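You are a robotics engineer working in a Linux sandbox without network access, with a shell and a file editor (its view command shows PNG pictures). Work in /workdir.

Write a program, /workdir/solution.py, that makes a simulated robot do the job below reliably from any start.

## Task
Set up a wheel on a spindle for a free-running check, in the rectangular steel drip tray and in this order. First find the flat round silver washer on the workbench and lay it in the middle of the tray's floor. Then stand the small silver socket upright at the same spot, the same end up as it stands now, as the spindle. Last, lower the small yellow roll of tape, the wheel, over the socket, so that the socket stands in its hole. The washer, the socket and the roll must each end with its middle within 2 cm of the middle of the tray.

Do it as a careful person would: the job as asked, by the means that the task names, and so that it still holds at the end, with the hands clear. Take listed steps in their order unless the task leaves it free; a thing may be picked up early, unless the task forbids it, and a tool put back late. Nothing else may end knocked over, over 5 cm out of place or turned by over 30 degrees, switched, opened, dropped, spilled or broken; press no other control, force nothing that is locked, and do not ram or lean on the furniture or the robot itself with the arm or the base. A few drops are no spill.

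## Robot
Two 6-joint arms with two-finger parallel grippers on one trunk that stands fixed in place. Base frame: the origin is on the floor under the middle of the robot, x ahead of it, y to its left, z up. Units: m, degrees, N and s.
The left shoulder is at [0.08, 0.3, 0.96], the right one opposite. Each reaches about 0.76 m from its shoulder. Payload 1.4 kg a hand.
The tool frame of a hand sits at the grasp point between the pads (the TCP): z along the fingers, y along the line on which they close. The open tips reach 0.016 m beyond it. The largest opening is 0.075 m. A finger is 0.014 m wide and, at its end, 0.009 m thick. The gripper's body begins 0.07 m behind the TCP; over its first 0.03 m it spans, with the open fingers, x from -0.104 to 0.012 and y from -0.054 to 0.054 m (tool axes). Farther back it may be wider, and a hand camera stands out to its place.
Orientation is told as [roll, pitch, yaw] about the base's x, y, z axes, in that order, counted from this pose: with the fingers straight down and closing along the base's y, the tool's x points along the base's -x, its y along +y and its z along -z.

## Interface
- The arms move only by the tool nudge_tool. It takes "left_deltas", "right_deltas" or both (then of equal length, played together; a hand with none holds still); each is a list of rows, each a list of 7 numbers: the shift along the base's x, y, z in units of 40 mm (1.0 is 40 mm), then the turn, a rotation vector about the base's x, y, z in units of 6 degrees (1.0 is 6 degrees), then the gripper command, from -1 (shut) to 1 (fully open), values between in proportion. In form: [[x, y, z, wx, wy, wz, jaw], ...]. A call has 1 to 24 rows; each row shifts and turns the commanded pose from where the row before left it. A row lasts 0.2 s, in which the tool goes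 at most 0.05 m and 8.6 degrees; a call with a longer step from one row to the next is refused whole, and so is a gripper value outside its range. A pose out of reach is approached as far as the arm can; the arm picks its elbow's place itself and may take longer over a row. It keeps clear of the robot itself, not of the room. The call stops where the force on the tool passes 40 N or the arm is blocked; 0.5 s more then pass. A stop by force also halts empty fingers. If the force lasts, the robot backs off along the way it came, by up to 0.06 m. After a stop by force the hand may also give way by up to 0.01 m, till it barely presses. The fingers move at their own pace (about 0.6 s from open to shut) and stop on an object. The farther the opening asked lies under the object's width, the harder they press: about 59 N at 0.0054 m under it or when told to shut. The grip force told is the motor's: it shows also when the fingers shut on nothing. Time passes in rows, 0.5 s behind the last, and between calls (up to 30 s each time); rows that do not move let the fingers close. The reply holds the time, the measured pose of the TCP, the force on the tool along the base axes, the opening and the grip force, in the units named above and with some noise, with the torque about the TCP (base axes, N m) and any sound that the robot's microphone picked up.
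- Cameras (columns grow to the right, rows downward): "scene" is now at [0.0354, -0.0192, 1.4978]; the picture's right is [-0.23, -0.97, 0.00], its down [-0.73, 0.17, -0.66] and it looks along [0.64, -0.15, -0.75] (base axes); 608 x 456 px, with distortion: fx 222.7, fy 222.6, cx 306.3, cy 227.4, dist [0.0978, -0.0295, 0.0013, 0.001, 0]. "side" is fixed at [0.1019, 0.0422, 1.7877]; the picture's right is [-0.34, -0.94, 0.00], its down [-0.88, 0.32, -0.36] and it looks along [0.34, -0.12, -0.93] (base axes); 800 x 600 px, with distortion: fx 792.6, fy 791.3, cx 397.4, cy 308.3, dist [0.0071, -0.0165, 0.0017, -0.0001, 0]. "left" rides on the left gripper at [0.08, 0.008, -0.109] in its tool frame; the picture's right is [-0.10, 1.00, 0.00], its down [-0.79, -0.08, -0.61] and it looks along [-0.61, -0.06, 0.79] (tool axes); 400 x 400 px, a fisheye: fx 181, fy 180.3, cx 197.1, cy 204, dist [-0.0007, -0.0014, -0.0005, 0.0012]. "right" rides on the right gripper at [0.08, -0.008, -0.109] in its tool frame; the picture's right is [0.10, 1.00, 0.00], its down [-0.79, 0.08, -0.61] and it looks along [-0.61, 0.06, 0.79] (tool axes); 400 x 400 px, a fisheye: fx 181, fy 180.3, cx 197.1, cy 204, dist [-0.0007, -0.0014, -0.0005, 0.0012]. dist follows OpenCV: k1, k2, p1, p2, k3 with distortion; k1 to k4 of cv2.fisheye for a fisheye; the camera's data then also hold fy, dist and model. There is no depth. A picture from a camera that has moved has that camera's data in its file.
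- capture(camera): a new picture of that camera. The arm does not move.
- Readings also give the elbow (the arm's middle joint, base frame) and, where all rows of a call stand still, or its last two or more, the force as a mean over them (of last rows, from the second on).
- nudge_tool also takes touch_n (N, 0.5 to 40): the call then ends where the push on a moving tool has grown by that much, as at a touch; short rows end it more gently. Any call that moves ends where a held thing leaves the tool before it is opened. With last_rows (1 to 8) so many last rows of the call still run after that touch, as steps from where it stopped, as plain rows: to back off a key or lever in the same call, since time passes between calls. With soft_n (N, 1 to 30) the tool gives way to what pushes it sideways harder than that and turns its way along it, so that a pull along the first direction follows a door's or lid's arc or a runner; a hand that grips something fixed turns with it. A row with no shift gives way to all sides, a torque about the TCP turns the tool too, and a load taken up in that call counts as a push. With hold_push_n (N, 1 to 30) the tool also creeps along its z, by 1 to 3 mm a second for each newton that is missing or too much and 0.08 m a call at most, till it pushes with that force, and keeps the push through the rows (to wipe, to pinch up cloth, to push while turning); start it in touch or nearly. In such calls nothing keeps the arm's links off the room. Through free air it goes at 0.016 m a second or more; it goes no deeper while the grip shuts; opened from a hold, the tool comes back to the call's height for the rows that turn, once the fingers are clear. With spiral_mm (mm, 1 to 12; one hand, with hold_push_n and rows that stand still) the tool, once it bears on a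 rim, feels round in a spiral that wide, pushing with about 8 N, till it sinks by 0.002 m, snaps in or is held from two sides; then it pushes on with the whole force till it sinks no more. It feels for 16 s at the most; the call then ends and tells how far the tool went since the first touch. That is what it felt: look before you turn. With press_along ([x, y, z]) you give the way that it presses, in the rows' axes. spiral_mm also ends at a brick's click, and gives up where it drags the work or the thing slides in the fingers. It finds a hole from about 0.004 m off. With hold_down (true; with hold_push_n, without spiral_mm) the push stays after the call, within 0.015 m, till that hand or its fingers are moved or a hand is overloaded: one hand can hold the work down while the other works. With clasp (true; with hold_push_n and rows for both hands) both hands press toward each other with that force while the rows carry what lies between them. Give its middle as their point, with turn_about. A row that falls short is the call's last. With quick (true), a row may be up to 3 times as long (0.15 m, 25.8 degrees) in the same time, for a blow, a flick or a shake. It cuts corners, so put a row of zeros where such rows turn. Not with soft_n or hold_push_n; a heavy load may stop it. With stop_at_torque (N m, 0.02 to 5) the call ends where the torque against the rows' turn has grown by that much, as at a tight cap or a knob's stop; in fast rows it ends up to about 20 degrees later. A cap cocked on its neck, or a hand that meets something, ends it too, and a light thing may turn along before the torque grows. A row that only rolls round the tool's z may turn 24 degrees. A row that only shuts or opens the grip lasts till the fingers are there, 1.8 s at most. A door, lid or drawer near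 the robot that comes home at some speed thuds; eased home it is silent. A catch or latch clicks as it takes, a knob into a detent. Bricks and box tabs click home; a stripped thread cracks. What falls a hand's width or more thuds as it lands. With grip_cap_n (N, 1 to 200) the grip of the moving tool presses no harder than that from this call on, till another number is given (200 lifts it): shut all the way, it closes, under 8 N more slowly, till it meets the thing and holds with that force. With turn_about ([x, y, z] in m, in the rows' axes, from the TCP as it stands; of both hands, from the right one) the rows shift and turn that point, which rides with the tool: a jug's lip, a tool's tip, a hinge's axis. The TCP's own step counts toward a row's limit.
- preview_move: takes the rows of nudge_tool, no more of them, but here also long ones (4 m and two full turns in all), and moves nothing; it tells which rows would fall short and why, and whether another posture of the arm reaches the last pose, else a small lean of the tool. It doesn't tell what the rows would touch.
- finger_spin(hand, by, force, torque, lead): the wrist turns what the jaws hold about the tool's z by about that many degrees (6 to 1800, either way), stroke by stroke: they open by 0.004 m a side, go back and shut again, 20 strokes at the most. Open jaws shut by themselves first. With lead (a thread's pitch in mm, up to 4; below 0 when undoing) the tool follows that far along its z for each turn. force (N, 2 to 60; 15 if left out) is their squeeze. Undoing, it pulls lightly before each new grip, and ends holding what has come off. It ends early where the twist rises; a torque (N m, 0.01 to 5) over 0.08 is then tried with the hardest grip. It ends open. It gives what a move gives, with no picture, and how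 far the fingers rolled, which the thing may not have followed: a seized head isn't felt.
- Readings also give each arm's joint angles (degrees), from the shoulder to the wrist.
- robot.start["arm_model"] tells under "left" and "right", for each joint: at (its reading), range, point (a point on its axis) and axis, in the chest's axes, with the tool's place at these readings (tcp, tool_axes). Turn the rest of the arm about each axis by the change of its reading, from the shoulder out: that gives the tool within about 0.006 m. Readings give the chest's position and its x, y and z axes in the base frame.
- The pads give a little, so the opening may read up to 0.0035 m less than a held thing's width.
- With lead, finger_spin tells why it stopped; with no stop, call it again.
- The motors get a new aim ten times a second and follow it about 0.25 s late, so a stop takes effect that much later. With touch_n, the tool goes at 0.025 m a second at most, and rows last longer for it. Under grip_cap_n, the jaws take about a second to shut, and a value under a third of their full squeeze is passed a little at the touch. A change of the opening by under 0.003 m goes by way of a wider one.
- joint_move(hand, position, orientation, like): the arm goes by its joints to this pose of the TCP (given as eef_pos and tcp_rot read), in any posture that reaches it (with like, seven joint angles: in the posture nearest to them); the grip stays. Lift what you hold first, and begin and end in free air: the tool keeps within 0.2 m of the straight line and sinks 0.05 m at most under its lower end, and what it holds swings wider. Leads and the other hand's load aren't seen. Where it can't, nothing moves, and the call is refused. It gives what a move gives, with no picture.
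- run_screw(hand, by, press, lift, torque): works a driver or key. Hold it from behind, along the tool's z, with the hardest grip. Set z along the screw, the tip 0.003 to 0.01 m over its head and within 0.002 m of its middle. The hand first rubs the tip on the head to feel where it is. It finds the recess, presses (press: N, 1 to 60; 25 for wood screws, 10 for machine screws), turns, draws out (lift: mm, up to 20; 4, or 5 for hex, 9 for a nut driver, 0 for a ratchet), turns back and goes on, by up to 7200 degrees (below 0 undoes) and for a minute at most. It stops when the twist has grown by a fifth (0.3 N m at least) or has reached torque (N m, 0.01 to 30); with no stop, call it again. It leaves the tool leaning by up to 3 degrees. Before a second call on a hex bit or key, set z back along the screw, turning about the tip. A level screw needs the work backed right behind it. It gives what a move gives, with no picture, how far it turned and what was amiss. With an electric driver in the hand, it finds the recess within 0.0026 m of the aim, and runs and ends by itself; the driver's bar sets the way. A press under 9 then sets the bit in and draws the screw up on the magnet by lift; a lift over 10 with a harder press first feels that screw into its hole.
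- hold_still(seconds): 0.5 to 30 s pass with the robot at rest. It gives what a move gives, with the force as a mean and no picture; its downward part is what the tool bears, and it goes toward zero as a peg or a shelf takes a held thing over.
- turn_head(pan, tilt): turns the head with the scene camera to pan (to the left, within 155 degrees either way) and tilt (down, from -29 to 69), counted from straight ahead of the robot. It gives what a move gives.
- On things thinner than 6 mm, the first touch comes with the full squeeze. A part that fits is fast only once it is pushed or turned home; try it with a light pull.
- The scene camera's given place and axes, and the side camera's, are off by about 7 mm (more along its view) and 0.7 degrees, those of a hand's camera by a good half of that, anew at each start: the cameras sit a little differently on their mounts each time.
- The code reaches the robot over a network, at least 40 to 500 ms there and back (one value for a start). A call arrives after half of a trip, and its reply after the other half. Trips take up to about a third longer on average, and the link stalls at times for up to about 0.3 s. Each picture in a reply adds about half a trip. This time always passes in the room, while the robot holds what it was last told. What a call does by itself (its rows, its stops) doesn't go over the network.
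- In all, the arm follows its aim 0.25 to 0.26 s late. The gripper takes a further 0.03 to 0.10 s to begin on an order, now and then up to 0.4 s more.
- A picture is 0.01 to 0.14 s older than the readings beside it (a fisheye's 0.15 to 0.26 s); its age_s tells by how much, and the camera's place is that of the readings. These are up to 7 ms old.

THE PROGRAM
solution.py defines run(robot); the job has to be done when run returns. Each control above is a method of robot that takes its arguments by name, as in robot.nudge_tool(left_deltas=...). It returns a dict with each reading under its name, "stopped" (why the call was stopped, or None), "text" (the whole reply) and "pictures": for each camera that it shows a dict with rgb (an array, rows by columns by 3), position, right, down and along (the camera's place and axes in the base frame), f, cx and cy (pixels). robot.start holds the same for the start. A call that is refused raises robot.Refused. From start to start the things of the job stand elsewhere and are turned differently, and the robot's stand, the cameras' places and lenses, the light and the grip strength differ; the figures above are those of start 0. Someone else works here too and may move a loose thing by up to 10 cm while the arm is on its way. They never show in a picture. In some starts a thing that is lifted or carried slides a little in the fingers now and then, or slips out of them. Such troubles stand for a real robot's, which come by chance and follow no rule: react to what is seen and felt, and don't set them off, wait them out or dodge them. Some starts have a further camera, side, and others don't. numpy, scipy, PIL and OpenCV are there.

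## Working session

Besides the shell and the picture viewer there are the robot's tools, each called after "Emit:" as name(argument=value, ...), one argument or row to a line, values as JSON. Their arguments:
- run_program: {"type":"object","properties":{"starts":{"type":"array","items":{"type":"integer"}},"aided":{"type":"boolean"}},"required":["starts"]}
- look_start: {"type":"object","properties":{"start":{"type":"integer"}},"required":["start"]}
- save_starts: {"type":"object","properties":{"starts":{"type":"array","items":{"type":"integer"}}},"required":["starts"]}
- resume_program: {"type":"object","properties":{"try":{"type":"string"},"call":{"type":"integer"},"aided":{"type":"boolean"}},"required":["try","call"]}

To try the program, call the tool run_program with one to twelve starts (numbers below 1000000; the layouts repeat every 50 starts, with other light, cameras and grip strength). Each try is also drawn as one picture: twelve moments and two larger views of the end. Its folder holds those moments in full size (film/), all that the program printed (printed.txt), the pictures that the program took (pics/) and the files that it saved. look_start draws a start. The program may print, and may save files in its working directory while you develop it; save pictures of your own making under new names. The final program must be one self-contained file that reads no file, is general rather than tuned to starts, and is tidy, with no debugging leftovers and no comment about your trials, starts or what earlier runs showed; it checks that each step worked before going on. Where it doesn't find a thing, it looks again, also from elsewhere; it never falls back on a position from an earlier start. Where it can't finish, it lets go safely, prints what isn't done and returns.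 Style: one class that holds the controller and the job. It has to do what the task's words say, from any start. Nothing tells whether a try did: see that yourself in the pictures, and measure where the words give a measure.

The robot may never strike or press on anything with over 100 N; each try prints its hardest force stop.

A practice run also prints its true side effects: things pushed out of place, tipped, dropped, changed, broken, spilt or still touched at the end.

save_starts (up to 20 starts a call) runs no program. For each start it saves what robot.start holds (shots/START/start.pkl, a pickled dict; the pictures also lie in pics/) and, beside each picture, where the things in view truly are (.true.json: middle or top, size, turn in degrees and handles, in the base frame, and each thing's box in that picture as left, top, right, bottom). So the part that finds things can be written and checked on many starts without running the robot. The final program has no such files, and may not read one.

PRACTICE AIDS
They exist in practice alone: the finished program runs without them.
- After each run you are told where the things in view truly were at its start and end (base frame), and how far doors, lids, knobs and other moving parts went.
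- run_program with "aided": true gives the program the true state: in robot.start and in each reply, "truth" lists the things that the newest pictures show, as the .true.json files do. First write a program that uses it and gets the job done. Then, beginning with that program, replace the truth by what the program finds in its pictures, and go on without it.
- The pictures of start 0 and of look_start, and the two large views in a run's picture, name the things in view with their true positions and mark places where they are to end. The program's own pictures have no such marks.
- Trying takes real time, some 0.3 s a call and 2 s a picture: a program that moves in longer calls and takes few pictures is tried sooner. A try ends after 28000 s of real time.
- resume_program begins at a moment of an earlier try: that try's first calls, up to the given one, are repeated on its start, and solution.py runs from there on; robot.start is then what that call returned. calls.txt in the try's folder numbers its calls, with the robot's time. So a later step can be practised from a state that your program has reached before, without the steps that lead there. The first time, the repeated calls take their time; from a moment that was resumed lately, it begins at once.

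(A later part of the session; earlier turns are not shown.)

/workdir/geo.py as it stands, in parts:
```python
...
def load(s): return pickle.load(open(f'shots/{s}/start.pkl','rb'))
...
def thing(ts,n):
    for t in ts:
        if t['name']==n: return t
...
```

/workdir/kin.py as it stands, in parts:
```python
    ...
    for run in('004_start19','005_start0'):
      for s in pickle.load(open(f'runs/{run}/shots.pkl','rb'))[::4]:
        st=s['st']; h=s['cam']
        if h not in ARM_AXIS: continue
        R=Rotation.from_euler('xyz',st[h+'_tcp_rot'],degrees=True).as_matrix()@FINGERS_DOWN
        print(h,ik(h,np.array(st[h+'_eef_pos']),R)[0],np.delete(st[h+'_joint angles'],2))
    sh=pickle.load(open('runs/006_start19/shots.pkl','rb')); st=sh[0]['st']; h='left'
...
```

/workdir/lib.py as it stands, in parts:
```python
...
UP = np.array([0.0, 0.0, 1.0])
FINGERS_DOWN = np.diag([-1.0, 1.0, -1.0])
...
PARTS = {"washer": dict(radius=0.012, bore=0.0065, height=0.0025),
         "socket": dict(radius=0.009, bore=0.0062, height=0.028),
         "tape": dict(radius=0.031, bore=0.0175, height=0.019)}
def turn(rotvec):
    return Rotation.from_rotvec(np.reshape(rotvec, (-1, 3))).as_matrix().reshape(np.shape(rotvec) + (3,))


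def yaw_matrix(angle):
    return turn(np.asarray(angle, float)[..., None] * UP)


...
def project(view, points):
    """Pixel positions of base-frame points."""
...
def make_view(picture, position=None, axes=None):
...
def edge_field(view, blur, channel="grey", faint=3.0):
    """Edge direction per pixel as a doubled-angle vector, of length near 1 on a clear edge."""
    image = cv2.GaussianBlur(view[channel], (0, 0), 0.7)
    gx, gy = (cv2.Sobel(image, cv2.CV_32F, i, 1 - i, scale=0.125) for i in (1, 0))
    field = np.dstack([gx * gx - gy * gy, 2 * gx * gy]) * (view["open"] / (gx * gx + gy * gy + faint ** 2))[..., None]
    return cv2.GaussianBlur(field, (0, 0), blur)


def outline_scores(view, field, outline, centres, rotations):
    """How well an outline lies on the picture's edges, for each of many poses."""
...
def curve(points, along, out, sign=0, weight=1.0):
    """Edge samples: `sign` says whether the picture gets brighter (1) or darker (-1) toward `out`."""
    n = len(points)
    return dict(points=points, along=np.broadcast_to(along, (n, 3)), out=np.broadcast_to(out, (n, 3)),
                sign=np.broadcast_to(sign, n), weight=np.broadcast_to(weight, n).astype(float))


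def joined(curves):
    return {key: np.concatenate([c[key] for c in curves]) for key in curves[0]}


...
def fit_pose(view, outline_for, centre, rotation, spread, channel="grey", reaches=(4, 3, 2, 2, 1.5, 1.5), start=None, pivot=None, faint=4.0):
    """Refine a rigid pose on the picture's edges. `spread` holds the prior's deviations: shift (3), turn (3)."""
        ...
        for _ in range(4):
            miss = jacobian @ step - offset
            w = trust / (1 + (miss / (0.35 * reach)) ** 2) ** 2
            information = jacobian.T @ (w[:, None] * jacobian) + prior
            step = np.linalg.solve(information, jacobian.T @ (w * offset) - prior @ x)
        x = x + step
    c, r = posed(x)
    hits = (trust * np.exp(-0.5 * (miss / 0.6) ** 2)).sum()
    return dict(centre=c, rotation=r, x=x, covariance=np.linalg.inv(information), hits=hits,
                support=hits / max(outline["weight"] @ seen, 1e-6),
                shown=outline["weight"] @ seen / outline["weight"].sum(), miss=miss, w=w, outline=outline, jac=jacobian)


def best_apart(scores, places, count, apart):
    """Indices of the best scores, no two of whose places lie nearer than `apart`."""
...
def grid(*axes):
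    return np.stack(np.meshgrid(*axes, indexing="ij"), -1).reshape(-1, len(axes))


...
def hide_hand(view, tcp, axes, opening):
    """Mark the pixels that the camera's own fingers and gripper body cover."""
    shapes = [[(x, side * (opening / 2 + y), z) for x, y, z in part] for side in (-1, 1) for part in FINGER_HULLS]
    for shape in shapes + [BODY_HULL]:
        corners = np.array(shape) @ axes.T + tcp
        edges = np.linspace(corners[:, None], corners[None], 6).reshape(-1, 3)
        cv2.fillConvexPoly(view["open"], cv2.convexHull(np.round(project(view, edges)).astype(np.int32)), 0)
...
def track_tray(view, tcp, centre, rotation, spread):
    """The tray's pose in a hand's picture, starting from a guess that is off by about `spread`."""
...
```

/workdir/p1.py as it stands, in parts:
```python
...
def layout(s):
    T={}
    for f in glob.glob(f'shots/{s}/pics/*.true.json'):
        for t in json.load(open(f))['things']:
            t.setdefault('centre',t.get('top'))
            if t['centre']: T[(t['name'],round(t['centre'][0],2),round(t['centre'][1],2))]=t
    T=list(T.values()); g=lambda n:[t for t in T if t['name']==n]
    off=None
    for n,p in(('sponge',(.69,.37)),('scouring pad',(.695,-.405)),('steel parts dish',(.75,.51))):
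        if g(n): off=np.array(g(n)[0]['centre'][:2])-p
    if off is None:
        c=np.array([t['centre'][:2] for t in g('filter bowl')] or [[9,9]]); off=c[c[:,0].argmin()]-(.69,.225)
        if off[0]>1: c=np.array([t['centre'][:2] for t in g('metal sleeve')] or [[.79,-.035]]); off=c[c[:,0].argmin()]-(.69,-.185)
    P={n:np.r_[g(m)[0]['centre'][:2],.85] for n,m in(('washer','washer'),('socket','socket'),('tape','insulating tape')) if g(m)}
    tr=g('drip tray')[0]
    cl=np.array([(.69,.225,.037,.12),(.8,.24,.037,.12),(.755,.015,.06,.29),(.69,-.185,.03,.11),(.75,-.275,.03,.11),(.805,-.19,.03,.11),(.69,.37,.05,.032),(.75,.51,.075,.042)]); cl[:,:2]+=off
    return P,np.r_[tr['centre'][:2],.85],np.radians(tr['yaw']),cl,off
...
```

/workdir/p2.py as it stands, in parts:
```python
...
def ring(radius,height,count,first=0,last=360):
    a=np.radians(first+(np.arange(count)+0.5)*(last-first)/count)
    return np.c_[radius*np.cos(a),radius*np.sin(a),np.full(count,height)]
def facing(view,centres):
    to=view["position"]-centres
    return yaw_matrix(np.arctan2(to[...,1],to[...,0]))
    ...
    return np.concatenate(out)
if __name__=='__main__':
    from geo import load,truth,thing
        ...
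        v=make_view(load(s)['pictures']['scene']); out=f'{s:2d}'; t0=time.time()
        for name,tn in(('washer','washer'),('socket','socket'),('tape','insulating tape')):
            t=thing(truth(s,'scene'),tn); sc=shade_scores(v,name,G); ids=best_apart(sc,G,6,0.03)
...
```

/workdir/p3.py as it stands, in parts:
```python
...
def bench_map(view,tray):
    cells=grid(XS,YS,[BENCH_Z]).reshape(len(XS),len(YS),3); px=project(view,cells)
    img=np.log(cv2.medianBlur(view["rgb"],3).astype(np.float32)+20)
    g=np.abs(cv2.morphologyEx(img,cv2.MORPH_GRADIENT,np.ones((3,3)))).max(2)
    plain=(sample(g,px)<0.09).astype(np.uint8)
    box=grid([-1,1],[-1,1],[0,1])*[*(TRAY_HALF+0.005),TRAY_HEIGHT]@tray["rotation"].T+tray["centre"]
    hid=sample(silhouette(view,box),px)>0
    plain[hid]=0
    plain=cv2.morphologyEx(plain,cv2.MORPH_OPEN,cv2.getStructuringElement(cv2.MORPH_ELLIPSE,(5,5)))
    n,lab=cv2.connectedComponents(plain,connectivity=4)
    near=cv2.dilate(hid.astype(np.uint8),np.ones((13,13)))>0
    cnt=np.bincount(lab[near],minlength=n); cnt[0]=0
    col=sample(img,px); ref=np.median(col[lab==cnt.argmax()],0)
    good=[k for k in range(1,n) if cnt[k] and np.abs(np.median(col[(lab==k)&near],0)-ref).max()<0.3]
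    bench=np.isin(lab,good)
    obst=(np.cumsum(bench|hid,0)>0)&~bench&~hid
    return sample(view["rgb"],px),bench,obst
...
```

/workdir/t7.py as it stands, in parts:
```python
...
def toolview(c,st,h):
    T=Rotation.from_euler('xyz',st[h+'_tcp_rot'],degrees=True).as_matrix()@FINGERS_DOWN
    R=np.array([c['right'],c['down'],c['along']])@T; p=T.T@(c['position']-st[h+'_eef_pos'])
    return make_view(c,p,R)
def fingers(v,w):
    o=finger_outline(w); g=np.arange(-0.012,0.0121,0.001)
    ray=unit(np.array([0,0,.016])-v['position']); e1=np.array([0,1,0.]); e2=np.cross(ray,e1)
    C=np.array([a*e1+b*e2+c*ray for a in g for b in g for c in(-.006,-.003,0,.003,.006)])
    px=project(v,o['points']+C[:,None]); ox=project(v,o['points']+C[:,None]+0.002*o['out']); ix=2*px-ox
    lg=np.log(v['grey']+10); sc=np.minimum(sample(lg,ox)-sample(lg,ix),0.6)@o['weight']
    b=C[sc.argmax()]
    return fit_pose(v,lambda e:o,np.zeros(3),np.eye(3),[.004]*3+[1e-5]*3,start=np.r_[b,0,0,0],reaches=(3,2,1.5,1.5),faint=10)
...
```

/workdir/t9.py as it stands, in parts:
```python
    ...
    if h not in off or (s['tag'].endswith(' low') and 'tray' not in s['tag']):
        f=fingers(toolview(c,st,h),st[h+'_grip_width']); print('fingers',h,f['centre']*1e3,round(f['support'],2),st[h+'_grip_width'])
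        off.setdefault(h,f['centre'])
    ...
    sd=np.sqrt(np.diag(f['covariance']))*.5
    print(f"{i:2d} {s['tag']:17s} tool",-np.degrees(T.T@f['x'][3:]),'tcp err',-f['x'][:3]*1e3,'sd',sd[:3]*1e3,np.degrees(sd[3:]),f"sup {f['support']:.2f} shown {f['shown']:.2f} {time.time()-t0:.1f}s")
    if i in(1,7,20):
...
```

View /workdir/v/a.png

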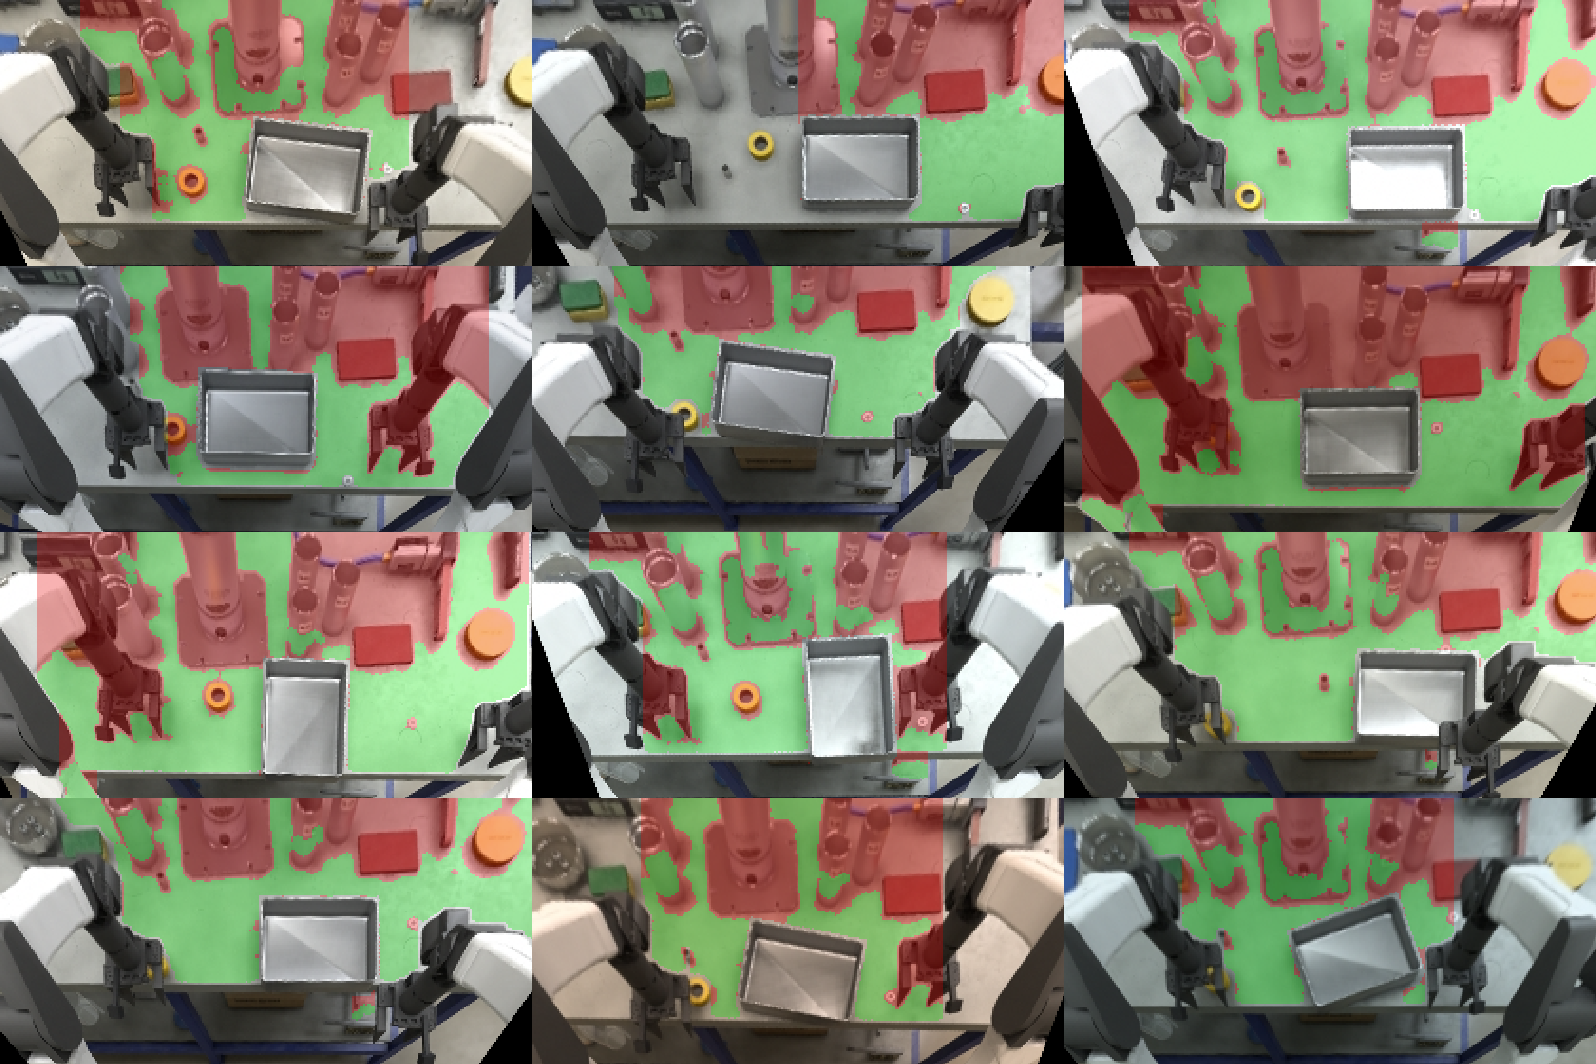

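```bash
cd /workdir && cat > p4.py <<'EOF'
from p2 import *
def circle(radius,height,count,first=0,last=360,sign=0,weight=1.0):
    out=ring(1,0,count,first,last)
    return curve(radius*out+height*UP,np.cross(UP,out),out,sign,weight)
def part_outline(name,eye):
    r,b,h=(PARTS[name][k] for k in("radius","bore","height"))
    toward=np.degrees(np.arctan2(eye[1],eye[0])); half=np.degrees(np.arccos(min(r/np.hypot(*eye[:2]),1)))
    curves=[circle(r,h,14,toward+half,toward+360-half),circle(r,h,12,toward-half,toward+half,weight=0.4),circle(b,h,18),circle(r,0,14,toward-half,toward+half)]
    for out in ring(1,0,2,toward-2*half,toward+2*half):
        n=int(round(h/r*3))
        curves.append(curve(r*out+(np.arange(n)[:,None]+0.5)/n*h*UP,UP,out))
    return joined(curves)
def find_part(view,name,centre,within,spread=(0.01,0.01,0.004,0.02,0.02,1e-4)):
    step=0.0015; offs=np.arange(-within,within+1e-9,step); C=centre+grid(offs,offs,[0]); C=C[np.linalg.norm(C-centre,axis=1)<=within]
    ch="yellow" if name=="tape" else "grey"
    sc=outline_scores(view,edge_field(view,1.5 if name=='tape' else 0.6,ch),part_outline(name,np.array([0.15,0,0.15])),C,facing(view,C))
    fits=[]
    for i in best_apart(sc,C,5,0.004):
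        f=fit_pose(view,lambda e:part_outline(name,e),C[i],np.eye(3),spread,ch,reaches=(3,2,1.5,1.5) if name=='tape' else (1.5,1.5,1,1),faint=3); f['score']=sc[i]; fits.append(f)
    return sorted(fits,key=lambda f:-f['hits'])
if __name__=='__main__':
    import pickle,sys,time
    from geo import thing
    from t7 import toolview,fingers
    np.set_printoptions(precision=1,suppress=True,linewidth=200,sign=' ',floatmode='fixed')
    ims=[]
    for run in sys.argv[1:]:
      sh=pickle.load(open(f'runs/{run}/shots.pkl','rb')); off={}; tw={}
      for i in [7,20]+list(range(len(sh))):
        s=sh[i]; h=s['cam']
        if h not in('left','right'): continue
        st=s['st']; c=s['pic']; name=s['tag'].split()[0]
        if h not in off: off[h]=fingers(toolview(sh[2 if h=='right' else 16]['pic'],sh[2 if h=='right' else 16]['st'],h),sh[2 if h=='right' else 16]['st'][h+'_grip_width'])['centre']
        T=Rotation.from_euler('xyz',st[h+'_tcp_rot'],degrees=True).as_matrix()@FINGERS_DOWN; p=np.array(st[h+'_eef_pos'])
        tv=toolview(c,st,h); first=h not in tw; T=T@tw.get(h,np.eye(3))
        def mk(p,T):
            v=make_view(c,p+T@(tv['position']-off[h]),tv['axes']@T.T); hide_hand(v,p,T,st[h+'_grip_width']); return v
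        v=mk(p,T); t=thing(s['truth'],'drip tray') or t; C=np.r_[t.get('top',t.get('centre'))[:2],.85]
        f=track_tray(v,p,C,yaw_matrix(np.radians(t['yaw'])),np.array([.008,.008,.005]+[.06 if first else .012]*3))
        if first: tw[h]=T.T@turn(-f['x'][3:])@T; continue
        ok=f['support']>.7
        if ok: T=turn(-f['x'][3:])@T; p=p-turn(-f['x'][3:])@f['x'][:3]; v=mk(p,T)
        o=thing(s['truth'],'insulating tape' if name=='tape' else name)
        if not o: continue
        O=np.array(o['centre'])-PARTS[name]['height']/2*UP; t0=time.time(); F=find_part(v,name,O+[.003,.003,0],0.03); g=F[0]
        oth=[k for k in F if np.linalg.norm(k['centre']-g['centre'])>.006]
        print(f"{i:2d} {s['tag']:17s} tray {f['support']:.2f} {f['shown']:.2f} err",(g['centre']-O)*1e3,'sd',np.sqrt(np.diag(g['covariance']))[:3]*500,'tilt',np.degrees(g['x'][3:5]),f"sc {g['score']:.2f} sup {g['support']:.2f} shown {g['shown']:.2f} other {oth[0]['support'] if oth else 0:.2f} intool",T.T@(g['centre']-p)*1e3,f'{time.time()-t0:.1f}s')
        if i in(0,1,3,14,16,18,23,25,30,32,35,38):
            cx,cy=project(v,O+PARTS[name]['height']/2*UP); hf=50 if name=='tape' else 25; k=130/hf
            im=cv2.resize(cv2.getRectSubPix(v['rgb'],(2*hf,2*hf),(cx,cy)),None,fx=k,fy=k,interpolation=cv2.INTER_CUBIC)
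            for q,w in zip(project(v,g['outline']['points']@g['rotation'].T+g['centre']),g['w']/g['outline']['weight']): cv2.circle(im,tuple(np.round((q-[cx,cy]+hf)*k-.5).astype(int)),1,(0,255,0) if w>.4 else (255,0,0),-1)
            ims.append(im)
    while len(ims)%6: ims.append(ims[0]*0)
    cv2.imwrite('v/a.png',np.vstack([np.hstack(ims[i:i+6]) for i in range(0,len(ims),6)])[...,::-1])
EOF
python3 p4.py 004_start0 004_start19
```

```text
 0 washer hi         tray 0.87 0.59 err [ 0.7 -0.7 -0.5] sd [ 0.8  0.2  1.7] tilt [-0.0  0.0] sc 0.69 sup 0.63 shown 1.00 other 0.00 intool [ 24.6  -3.4 120.2] 0.1s
 1 washer mid        tray 0.89 0.52 err [ 0.3 -0.6 -0.3] sd [ 0.9  0.2  1.4] tilt [ 0.0  0.0] sc 0.61 sup 0.69 shown 1.00 other 0.38 intool [12.3 -1.4 68.7] 0.1s
 2 washer low        tray 0.90 0.44 err [ 2.4  0.6 -0.1] sd [ 0.9  0.2  1.2] tilt [ 0.0 -0.0] sc 0.53 sup 0.69 shown 1.00 other 0.45 intool [ 7.7 -0.9 40.6] 0.1s
 3 washer down       tray 0.92 0.38 err [ 3.0 -0.1 -0.7] sd [ 0.9  0.2  1.0] tilt [-0.1 -0.0] sc 0.68 sup 0.71 shown 1.00 other 0.00 intool [ 2.0 -0.1 19.4] 0.1s
 4 washer shut       tray 0.92 0.44 err [ 2.6  0.6  0.1] sd [ 1.0  0.4  1.2] tilt [-0.0  0.0] sc 0.43 sup 0.75 shown 0.70 other 0.38 intool [  2.4   8.2  21.1] 0.1s
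 5 washer lifted     tray 0.78 0.57 err [ 0.3 -2.1 -0.3] sd [ 0.8  0.2  1.6] tilt [-0.0 -0.0] sc 0.62 sup 0.61 shown 1.00 other 0.00 intool [  16.1    5.0  105.8] 0.1s
 6 washer tray hi    tray 0.88 0.78 err [ 0.6 -2.2 -0.1] sd [ 1.0  1.3  1.7] tilt [ 0.1  0.0] sc 0.55 sup 0.76 shown 0.86 other 0.00 intool [  82.4 -201.7   93.1] 0.1s
 7 washer tray mid   tray 0.88 0.70 err [ 23.9  17.8   0.1] sd [ 1.5  1.4  1.7] tilt [ 0.0 -0.0] sc 0.19 sup 0.27 shown 1.00 other 0.46 intool [  46.5 -195.0   61.2] 0.1s
 8 washer tray low   tray 0.82 0.59 err [ 25.5   1.3   0.3] sd [ 2.1  1.9  1.7] tilt [ 0.0 -0.0] sc 0.09 sup 0.57 shown 0.16 other 0.34 intool [  47.7 -208.3   25.1] 0.1s
 9 washer tray down  tray 0.81 0.59 err [32.7 -0.2  0.0] sd [ 2.5  1.9  1.7] tilt [ 0.0 -0.0] sc 0.10 sup 0.43 shown 0.20 other 0.33 intool [  42.8 -212.7   26.6] 0.1s
10 washer open       tray 0.82 0.53 err [ 32.5   2.0   0.3] sd [ 2.1  1.9  1.7] tilt [-0.0 -0.0] sc 0.13 sup 0.41 shown 0.22 other 0.39 intool [  42.7 -210.9   26.6] 0.1s
11 washer after      tray 0.89 0.79 err [ 0.2 -2.5  0.2] sd [ 1.1  1.3  1.8] tilt [ 0.1  0.0] sc 0.49 sup 0.77 shown 0.74 other 0.00 intool [  89.7 -202.0   95.0] 0.1s
14 socket hi         tray 0.88 0.42 err [ 3.9 -1.8  0.5] sd [ 1.0  0.3  1.1] tilt [ 0.0 -0.2] sc 0.56 sup 0.72 shown 1.00 other 0.41 intool [  69.1    3.4  102.2] 0.2s
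15 socket mid        tray 0.84 0.40 err [ 4.1 -0.7  0.6] sd [ 0.8  0.3  0.6] tilt [ 0.0 -0.3] sc 0.63 sup 0.81 shown 1.00 other 0.40 intool [ 36.9   2.5  59.7] 0.1s
16 socket low        tray 0.83 0.38 err [ 4.4  1.0  1.5] sd [ 0.8  0.3  0.4] tilt [-0.0 -0.0] sc 0.57 sup 0.68 shown 1.00 other 0.54 intool [ 17.5   2.9  32.3] 0.1s
17 socket down       tray 0.88 0.35 err [ 4.3  1.7  1.0] sd [ 0.8  0.3  0.3] tilt [ 0.1  0.0] sc 0.54 sup 0.67 shown 1.00 other 0.58 intool [ 10.3   2.3  21.1] 0.1s
18 socket shut       tray 0.86 0.35 err [ 4.4  1.3  0.6] sd [ 0.9  0.4  0.3] tilt [-0.0  0.0] sc 0.39 sup 0.73 shown 0.65 other 0.43 intool [  6.8   1.3  19.7] 0.1s
19 socket lifted     tray 0.90 0.41 err [ 4.5  0.4  1.6] sd [ 0.9  0.3  0.4] tilt [-0.0 -0.1] sc 0.46 sup 0.77 shown 0.62 other 0.52 intool [  6.2   0.1  19.7] 0.1s
20 socket tray hi    tray 0.82 0.78 err [ 4.8 -6.2  0.8] sd [ 0.7  0.7  0.4] tilt [ 0.0  0.0] sc 0.29 sup 0.54 shown 0.67 other 0.49 intool [ 3.7 -0.1 25.8] 0.1s
21 socket tray mid   tray 0.82 0.74 err [-5.3 -0.1 -0.4] sd [ 0.8  0.8  0.4] tilt [-0.0  0.1] sc 0.26 sup 0.53 shown 0.68 other 0.49 intool [10.4 -3.8 15.3] 0.1s
22 socket tray low   tray 0.82 0.69 err [ 2.6 -2.7 -0.5] sd [ 0.6  0.6  0.3] tilt [-0.1 -0.0] sc 0.45 sup 0.81 shown 0.63 other 0.36 intool [  5.4   0.1  21.5] 0.1s
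23 socket tray down  tray 0.80 0.68 err [ 2.1 -2.4 -0.8] sd [ 0.6  0.6  0.3] tilt [-0.1 -0.1] sc 0.44 sup 0.82 shown 0.64 other 0.36 intool [ 5.4 -0.2 21.2] 0.1s
24 socket open       tray 0.83 0.68 err [ 0.8 -1.3  0.0] sd [ 0.6  0.6  0.4] tilt [-0.1 -0.1] sc 0.66 sup 0.82 shown 1.00 other 0.43 intool [ 21.0   0.4  38.2] 0.1s
25 socket after      tray 0.86 0.78 err [ 0.6 -1.1 -0.3] sd [ 0.8  0.7  1.1] tilt [-0.2 -0.2] sc 0.65 sup 0.66 shown 1.00 other 0.41 intool [ 61.9   1.1  91.2] 0.1s
28 tape hi           tray 0.92 0.77 err [ 1.9  1.5  0.4] sd [ 0.5  0.2  0.6] tilt [-0.1 -0.2] sc 0.79 sup 0.69 shown 1.00 other 0.00 intool [  68.5    2.0  103.4] 0.1s
29 tape mid          tray 0.90 0.70 err [ 2.2  0.3  0.2] sd [ 0.5  0.2  0.4] tilt [-0.1 -0.2] sc 0.64 sup 0.73 shown 1.00 other 0.00 intool [ 39.7   1.8  60.0] 0.1s
30 tape low          tray 0.90 0.59 err [ 2.3  0.8  0.1] sd [ 0.5  0.2  0.3] tilt [-0.3 -0.2] sc 0.63 sup 0.81 shown 1.00 other 0.00 intool [ 19.5   1.7  35.5] 0.1s
31 tape down         tray 0.91 0.48 err [ 3.0 -0.0  0.7] sd [ 0.5  0.2  0.2] tilt [-0.3 -0.2] sc 0.55 sup 0.78 shown 1.00 other 0.00 intool [  9.5   0.7  17.6] 0.1s
32 tape shut         tray 0.88 0.55 err [ 2.5 -0.5  0.5] sd [ 0.6  0.3  0.2] tilt [-0.2 -0.2] sc 0.52 sup 0.78 shown 0.84 other 0.00 intool [  9.3   0.6  17.6] 0.1s
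33 tape lifted       tray 0.92 0.77 err [ 2.9  1.5 -0.5] sd [ 0.5  0.2  0.3] tilt [ 0.1  0.5] sc 0.63 sup 0.63 shown 0.84 other 0.00 intool [  8.5   0.5  18.6] 0.1s
34 tape tray hi      tray 0.74 0.77 err [ 2.8 -2.5  2.7] sd [ 0.5  0.4  0.3] tilt [-0.0  0.0] sc 0.44 sup 0.54 shown 0.84 other 0.30 intool [ 11.3   0.1  24.4] 0.2s
35 tape tray mid     tray 0.84 0.75 err [ 1.2 -1.1 -1.5] sd [ 0.5  0.5  0.4] tilt [-0.4 -0.3] sc 0.30 sup 0.49 shown 0.84 other 0.00 intool [ 10.7   0.0  24.9] 0.1s
36 tape tray down    tray 0.84 0.74 err [ 0.6 -0.7 -0.1] sd [ 0.5  0.5  0.3] tilt [-0.2 -0.1] sc 0.44 sup 0.45 shown 0.84 other 0.37 intool [11.5 -0.2 23.1] 0.1s
37 tape open         tray 0.85 0.74 err [-0.1 -1.1 -0.3] sd [ 0.4  0.4  0.4] tilt [-0.3 -0.0] sc 0.66 sup 0.61 shown 1.00 other 0.30 intool [35.6 -0.3 53.3] 0.1s
38 tape after        tray 0.87 0.78 err [ 0.0 -0.9 -0.3] sd [ 0.4  0.4  0.6] tilt [-0.1 -0.1] sc 0.59 sup 0.57 shown 1.00 other 0.00 intool [  80.0    1.5  100.7] 0.1s
 0 washer hi         tray 0.91 0.55 err [ 0.8 -0.3 -0.8] sd [ 0.8  0.2  1.6] tilt [-0.0  0.0] sc 0.67 sup 0.73 shown 1.00 other 0.47 intool [ 28.4  -1.9 121.6] 0.1s
 1 washer mid        tray 0.89 0.46 err [ 3.1  0.3 -0.8] sd [ 1.0  0.2  1.4] tilt [-0.0  0.1] sc 0.68 sup 0.67 shown 1.00 other 0.34 intool [10.1 -1.6 63.2] 0.1s
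 2 washer low        tray 0.92 0.44 err [ 2.9  0.3  0.9] sd [ 1.6  0.7  1.5] tilt [ 0.0 -0.1] sc 0.45 sup 0.79 shown 0.69 other 0.00 intool [-25.3  49.3  50.0] 0.1s
 3 washer down       tray 0.85 0.40 err [ 3.8  1.7  0.1] sd [ 2.2  1.1  1.7] tilt [-0.0  0.0] sc 0.19 sup 0.91 shown 0.23 other 0.36 intool [-36.0  50.5  27.6] 0.1s
 4 washer shut       tray 0.80 0.39 err [ 2.3  1.5  1.2] sd [ 1.4  0.5  1.0] tilt [ 0.0 -0.1] sc 0.52 sup 0.77 shown 1.00 other 0.41 intool [-33.7  49.6  25.7] 0.1s
 5 washer lifted     tray 0.90 0.52 err [ 2.0 -1.6  0.1] sd [ 1.2  0.4  1.7] tilt [ 0.0 -0.1] sc 0.43 sup 0.60 shown 1.00 other 0.35 intool [-15.9  47.5 107.0] 0.1s
 6 washer tray hi    tray 0.89 0.77 err [  0.1  29.9   0.0] sd [ 1.4  1.4  1.8] tilt [ 0.0  0.0] sc 0.06 sup 0.18 shown 0.88 other 0.22 intool [  84.4 -194.4   94.3] 0.1s
 7 washer tray mid   tray 0.84 0.65 err [14.3 30.5 -0.1] sd [ 1.8  1.5  1.8] tilt [-0.0 -0.0] sc 0.12 sup 0.34 shown 0.59 other 0.42 intool [  64.0 -200.3   57.8] 0.1s
 8 washer tray low   tray 0.84 0.54 err [  8.9  31.3   0.0] sd [ 4.5  3.6  2.0] tilt [ 0.0 -0.0] sc 0.00 sup 0.04 shown 0.02 other 0.00 intool [  57.5 -193.5   23.3] 0.1s
 9 washer tray down  tray 0.85 0.49 err [ 22.5  25.5   0.0] sd [ 5.0  5.0  2.0] tilt [ 0.0  0.0] sc 0.00 sup 0.00 shown 0.00 other 0.00 intool [  47.3 -206.1   21.4] 0.1s
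10 washer open       tray 0.85 0.47 err [ 10.5  31.5   0.0] sd [ 5.0  5.0  2.0] tilt [ 0.0  0.0] sc 0.00 sup 0.00 shown 0.00 other 0.00 intool [  53.9 -194.1   16.8] 0.1s
11 washer after      tray 0.89 0.78 err [ 24.7  14.5   0.3] sd [ 1.6  1.4  1.8] tilt [-0.0  0.0] sc 0.10 sup 0.15 shown 0.86 other 0.27 intool [  77.8 -219.6  106.4] 0.1s
14 socket hi         tray 0.90 0.44 err [ 1.6  1.7  0.2] sd [ 0.9  0.4  1.7] tilt [ 0.0 -0.1] sc 0.63 sup 0.50 shown 1.00 other 0.09 intool [ 34.2  -3.9 114.9] 0.2s
15 socket mid        tray 0.87 0.39 err [ 1.9  1.7  1.5] sd [ 0.8  0.4  1.0] tilt [-0.1 -0.0] sc 0.43 sup 0.59 shown 1.00 other 0.28 intool [14.6 -4.0 61.4] 0.1s
16 socket low        tray 0.85 0.33 err [ 2.2  1.3  0.8] sd [ 0.6  0.3  0.6] tilt [ 0.0 -0.2] sc 0.61 sup 0.76 shown 1.00 other 0.29 intool [10.9 -3.5 37.8] 0.1s
17 socket down       tray 0.87 0.28 err [ 3.0  1.0  1.5] sd [ 0.7  0.3  0.5] tilt [ 0.1 -0.1] sc 0.54 sup 0.68 shown 1.00 other 0.32 intool [ 2.1 -2.7 16.8] 0.1s
18 socket shut       tray 0.83 0.28 err [ 3.8  1.1  1.8] sd [ 0.7  0.3  0.5] tilt [ 0.1 -0.0] sc 0.40 sup 0.82 shown 0.52 other 0.37 intool [ 1.7 -0.1 16.8] 0.1s
19 socket lifted     tray 0.89 0.44 err [ 3.6  0.8  2.0] sd [ 0.8  0.3  0.6] tilt [ 0.1  0.1] sc 0.44 sup 0.74 shown 0.52 other 0.34 intool [ 0.2 -0.5 18.9] 0.1s
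20 socket tray hi    tray 0.84 0.78 err [-0.3 -0.7  2.2] sd [ 0.6  0.7  0.6] tilt [ 0.2 -0.2] sc 0.43 sup 0.83 shown 0.53 other 0.45 intool [ 1.9 -0.1 17.3] 0.1s
21 socket tray mid   tray 0.86 0.69 err [ 0.1  0.1  1.1] sd [ 0.5  0.5  0.5] tilt [ 0.2 -0.2] sc 0.50 sup 0.89 shown 0.51 other 0.34 intool [ 1.7 -0.3 17.0] 0.2s
22 socket tray low   tray 0.86 0.58 err [ 0.3 -0.3  1.0] sd [ 0.5  0.5  0.5] tilt [ 0.1 -0.2] sc 0.52 sup 0.91 shown 0.53 other 0.30 intool [ 1.5 -0.2 17.3] 0.1s
23 socket tray down  tray 0.86 0.53 err [ 1.1 -1.0  0.5] sd [ 0.5  0.6  0.6] tilt [ 0.1 -0.2] sc 0.44 sup 0.81 shown 0.53 other 0.31 intool [ 0.9 -0.4 18.1] 0.1s
24 socket open       tray 0.85 0.51 err [ 0.2 -1.4  0.5] sd [ 0.4  0.5  0.5] tilt [-0.2 -0.2] sc 0.70 sup 0.79 shown 1.00 other 0.49 intool [  1.4   0.4  18.1] 0.1s
25 socket after      tray 0.89 0.80 err [-0.5 -0.3  1.6] sd [ 0.6  0.6  1.3] tilt [-0.1 -0.1] sc 0.72 sup 0.79 shown 1.00 other 0.39 intool [ 29.4  -1.6 104.8] 0.1s
28 tape hi           tray 0.88 0.76 err [-1.5  4.3  2.6] sd [ 0.4  0.3  0.8] tilt [-0.1 -0.1] sc 0.81 sup 0.56 shown 1.00 other 0.00 intool [ 31.2  -5.0 113.1] 0.1s
29 tape mid          tray 0.89 0.56 err [-1.8  3.9  1.3] sd [ 0.4  0.2  0.5] tilt [-0.2 -0.1] sc 0.77 sup 0.63 shown 1.00 other 0.00 intool [16.0 -3.3 63.2] 0.1s
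30 tape low          tray 0.82 0.46 err [-0.7  2.5  0.5] sd [ 0.4  0.2  0.4] tilt [-0.2 -0.0] sc 0.73 sup 0.69 shown 1.00 other 0.00 intool [ 7.8 -1.1 34.3] 0.1s
31 tape down         tray 0.80 0.43 err [-1.9 -1.1  2.6] sd [ 0.4  0.2  0.3] tilt [-0.1  0.1] sc 0.68 sup 0.67 shown 0.94 other 0.00 intool [ 3.2 -1.4 17.3] 0.1s
32 tape shut         tray 0.83 0.45 err [-1.8  1.3  0.9] sd [ 0.4  0.2  0.3] tilt [-0.0 -0.0] sc 0.46 sup 0.77 shown 0.82 other 0.00 intool [  3.8   0.2  17.1] 0.1s
33 tape lifted       tray 0.87 0.67 err [-1.8  4.4  2.8] sd [ 0.4  0.3  0.4] tilt [ 0.3  0.3] sc 0.53 sup 0.58 shown 0.82 other 0.30 intool [ 2.7 -0.1 18.4] 0.1s
34 tape tray hi      tray 0.84 0.80 err [-1.2  1.3  1.9] sd [ 0.3  0.4  0.4] tilt [ 0.2 -0.1] sc 0.44 sup 0.60 shown 0.81 other 0.00 intool [  4.0   0.6  14.7] 0.1s
35 tape tray mid     tray 0.88 0.71 err [-0.3  1.0  2.1] sd [ 0.3  0.3  0.4] tilt [-0.1 -0.5] sc 0.57 sup 0.62 shown 0.81 other 0.00 intool [  4.1   0.1  15.5] 0.1s
36 tape tray down    tray 0.88 0.69 err [-0.5  0.5  2.5] sd [ 0.3  0.3  0.4] tilt [ 0.2 -0.5] sc 0.57 sup 0.63 shown 0.81 other 0.34 intool [  4.4   0.3  14.6] 0.1s
37 tape open         tray 0.85 0.71 err [-0.8  0.3  2.9] sd [ 0.3  0.3  0.5] tilt [ 0.0 -0.1] sc 0.80 sup 0.59 shown 1.00 other 0.00 intool [16.6 -0.4 57.9] 0.1s
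38 tape after        tray 0.87 0.81 err [-0.2 -0.3  2.7] sd [ 0.3  0.4  0.7] tilt [ 0.1  0.1] sc 0.87 sup 0.62 shown 1.00 other 0.00 intool [30.2 -1.9 98.7] 0.1s
```

View /workdir/v/a.png

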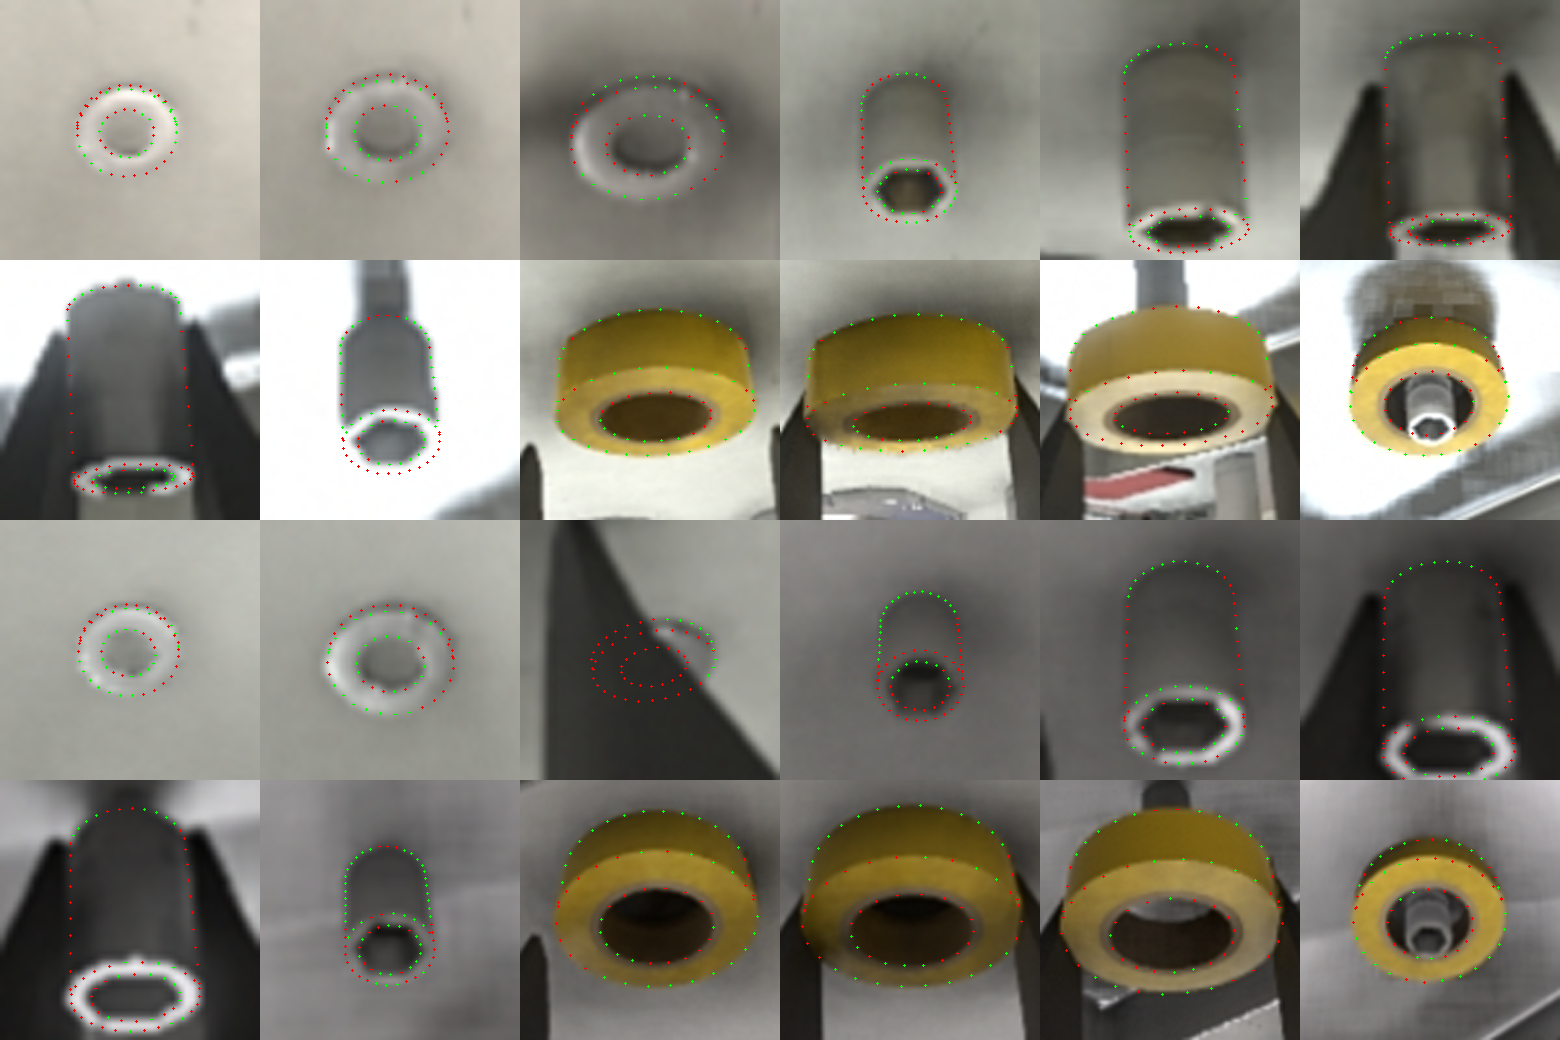

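```bash
cd /workdir && df -h . | tail -1; du -sh runs/*; ls runs/006_start19/pics | head -5; cat runs/006_start19/pics/$(ls runs/006_start19/pics | grep json | head -1); python3 -c "
import pickle,cv2,numpy as np,glob
sh=pickle.load(open('runs/006_start19/shots.pkl','rb'))
fs=sorted(glob.glob('runs/006_start19/pics/*left.png')); print(len(fs),len(sh),fs[:3])
for f in fs[:3]: print(np.abs(cv2.imread(f)[...,::-1].astype(int)-sh[0]['pic']['rgb']).max())
print({k:v for k,v in sh[0]['pic'].items() if k!='rgb'})
"
```

```text
/dev/vda        252G  1.7G   80G   3% /
7.4M	runs/003_start0
39M	runs/004_start0
38M	runs/004_start19
14M	runs/005_start0
32M	runs/006_start19
000_left.json
000_left.png
000_right.json
000_right.png
000_scene.json
{"position": [0.3178, 0.3063, 0.9933], "right": [0.1035, 0.9946, -0.0066], "down": [0.7846, -0.0776, 0.6151], "along": [0.6113, -0.0689, -0.7884], "f": 181.0, "cx": 197.1, "cy": 204.0, "fy": 180.3, "dist": [-0.0007, -0.0014, -0.0005, 0.0012], "model": "fisheye", "age_s": 0.246}41 40 ['runs/006_start19/pics/000_left.png', 'runs/006_start19/pics/006_left.png', 'runs/006_start19/pics/008_left.png']
232
0
207
{'position': array([0.3547, 0.0477, 0.9838]), 'right': array([0.7326, 0.6794, 0.0408]), 'down': array([ 0.3025, -0.3786,  0.8748]), 'along': array([ 0.6097, -0.6285, -0.4828]), 'f': 181.0, 'cx': 197.1, 'cy': 204.0, 'fy': 180.3, 'dist': array([-0.0007, -0.0014, -0.0005,  0.0012]), 'model': 'fisheye', 'age_s': 0.252}
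```

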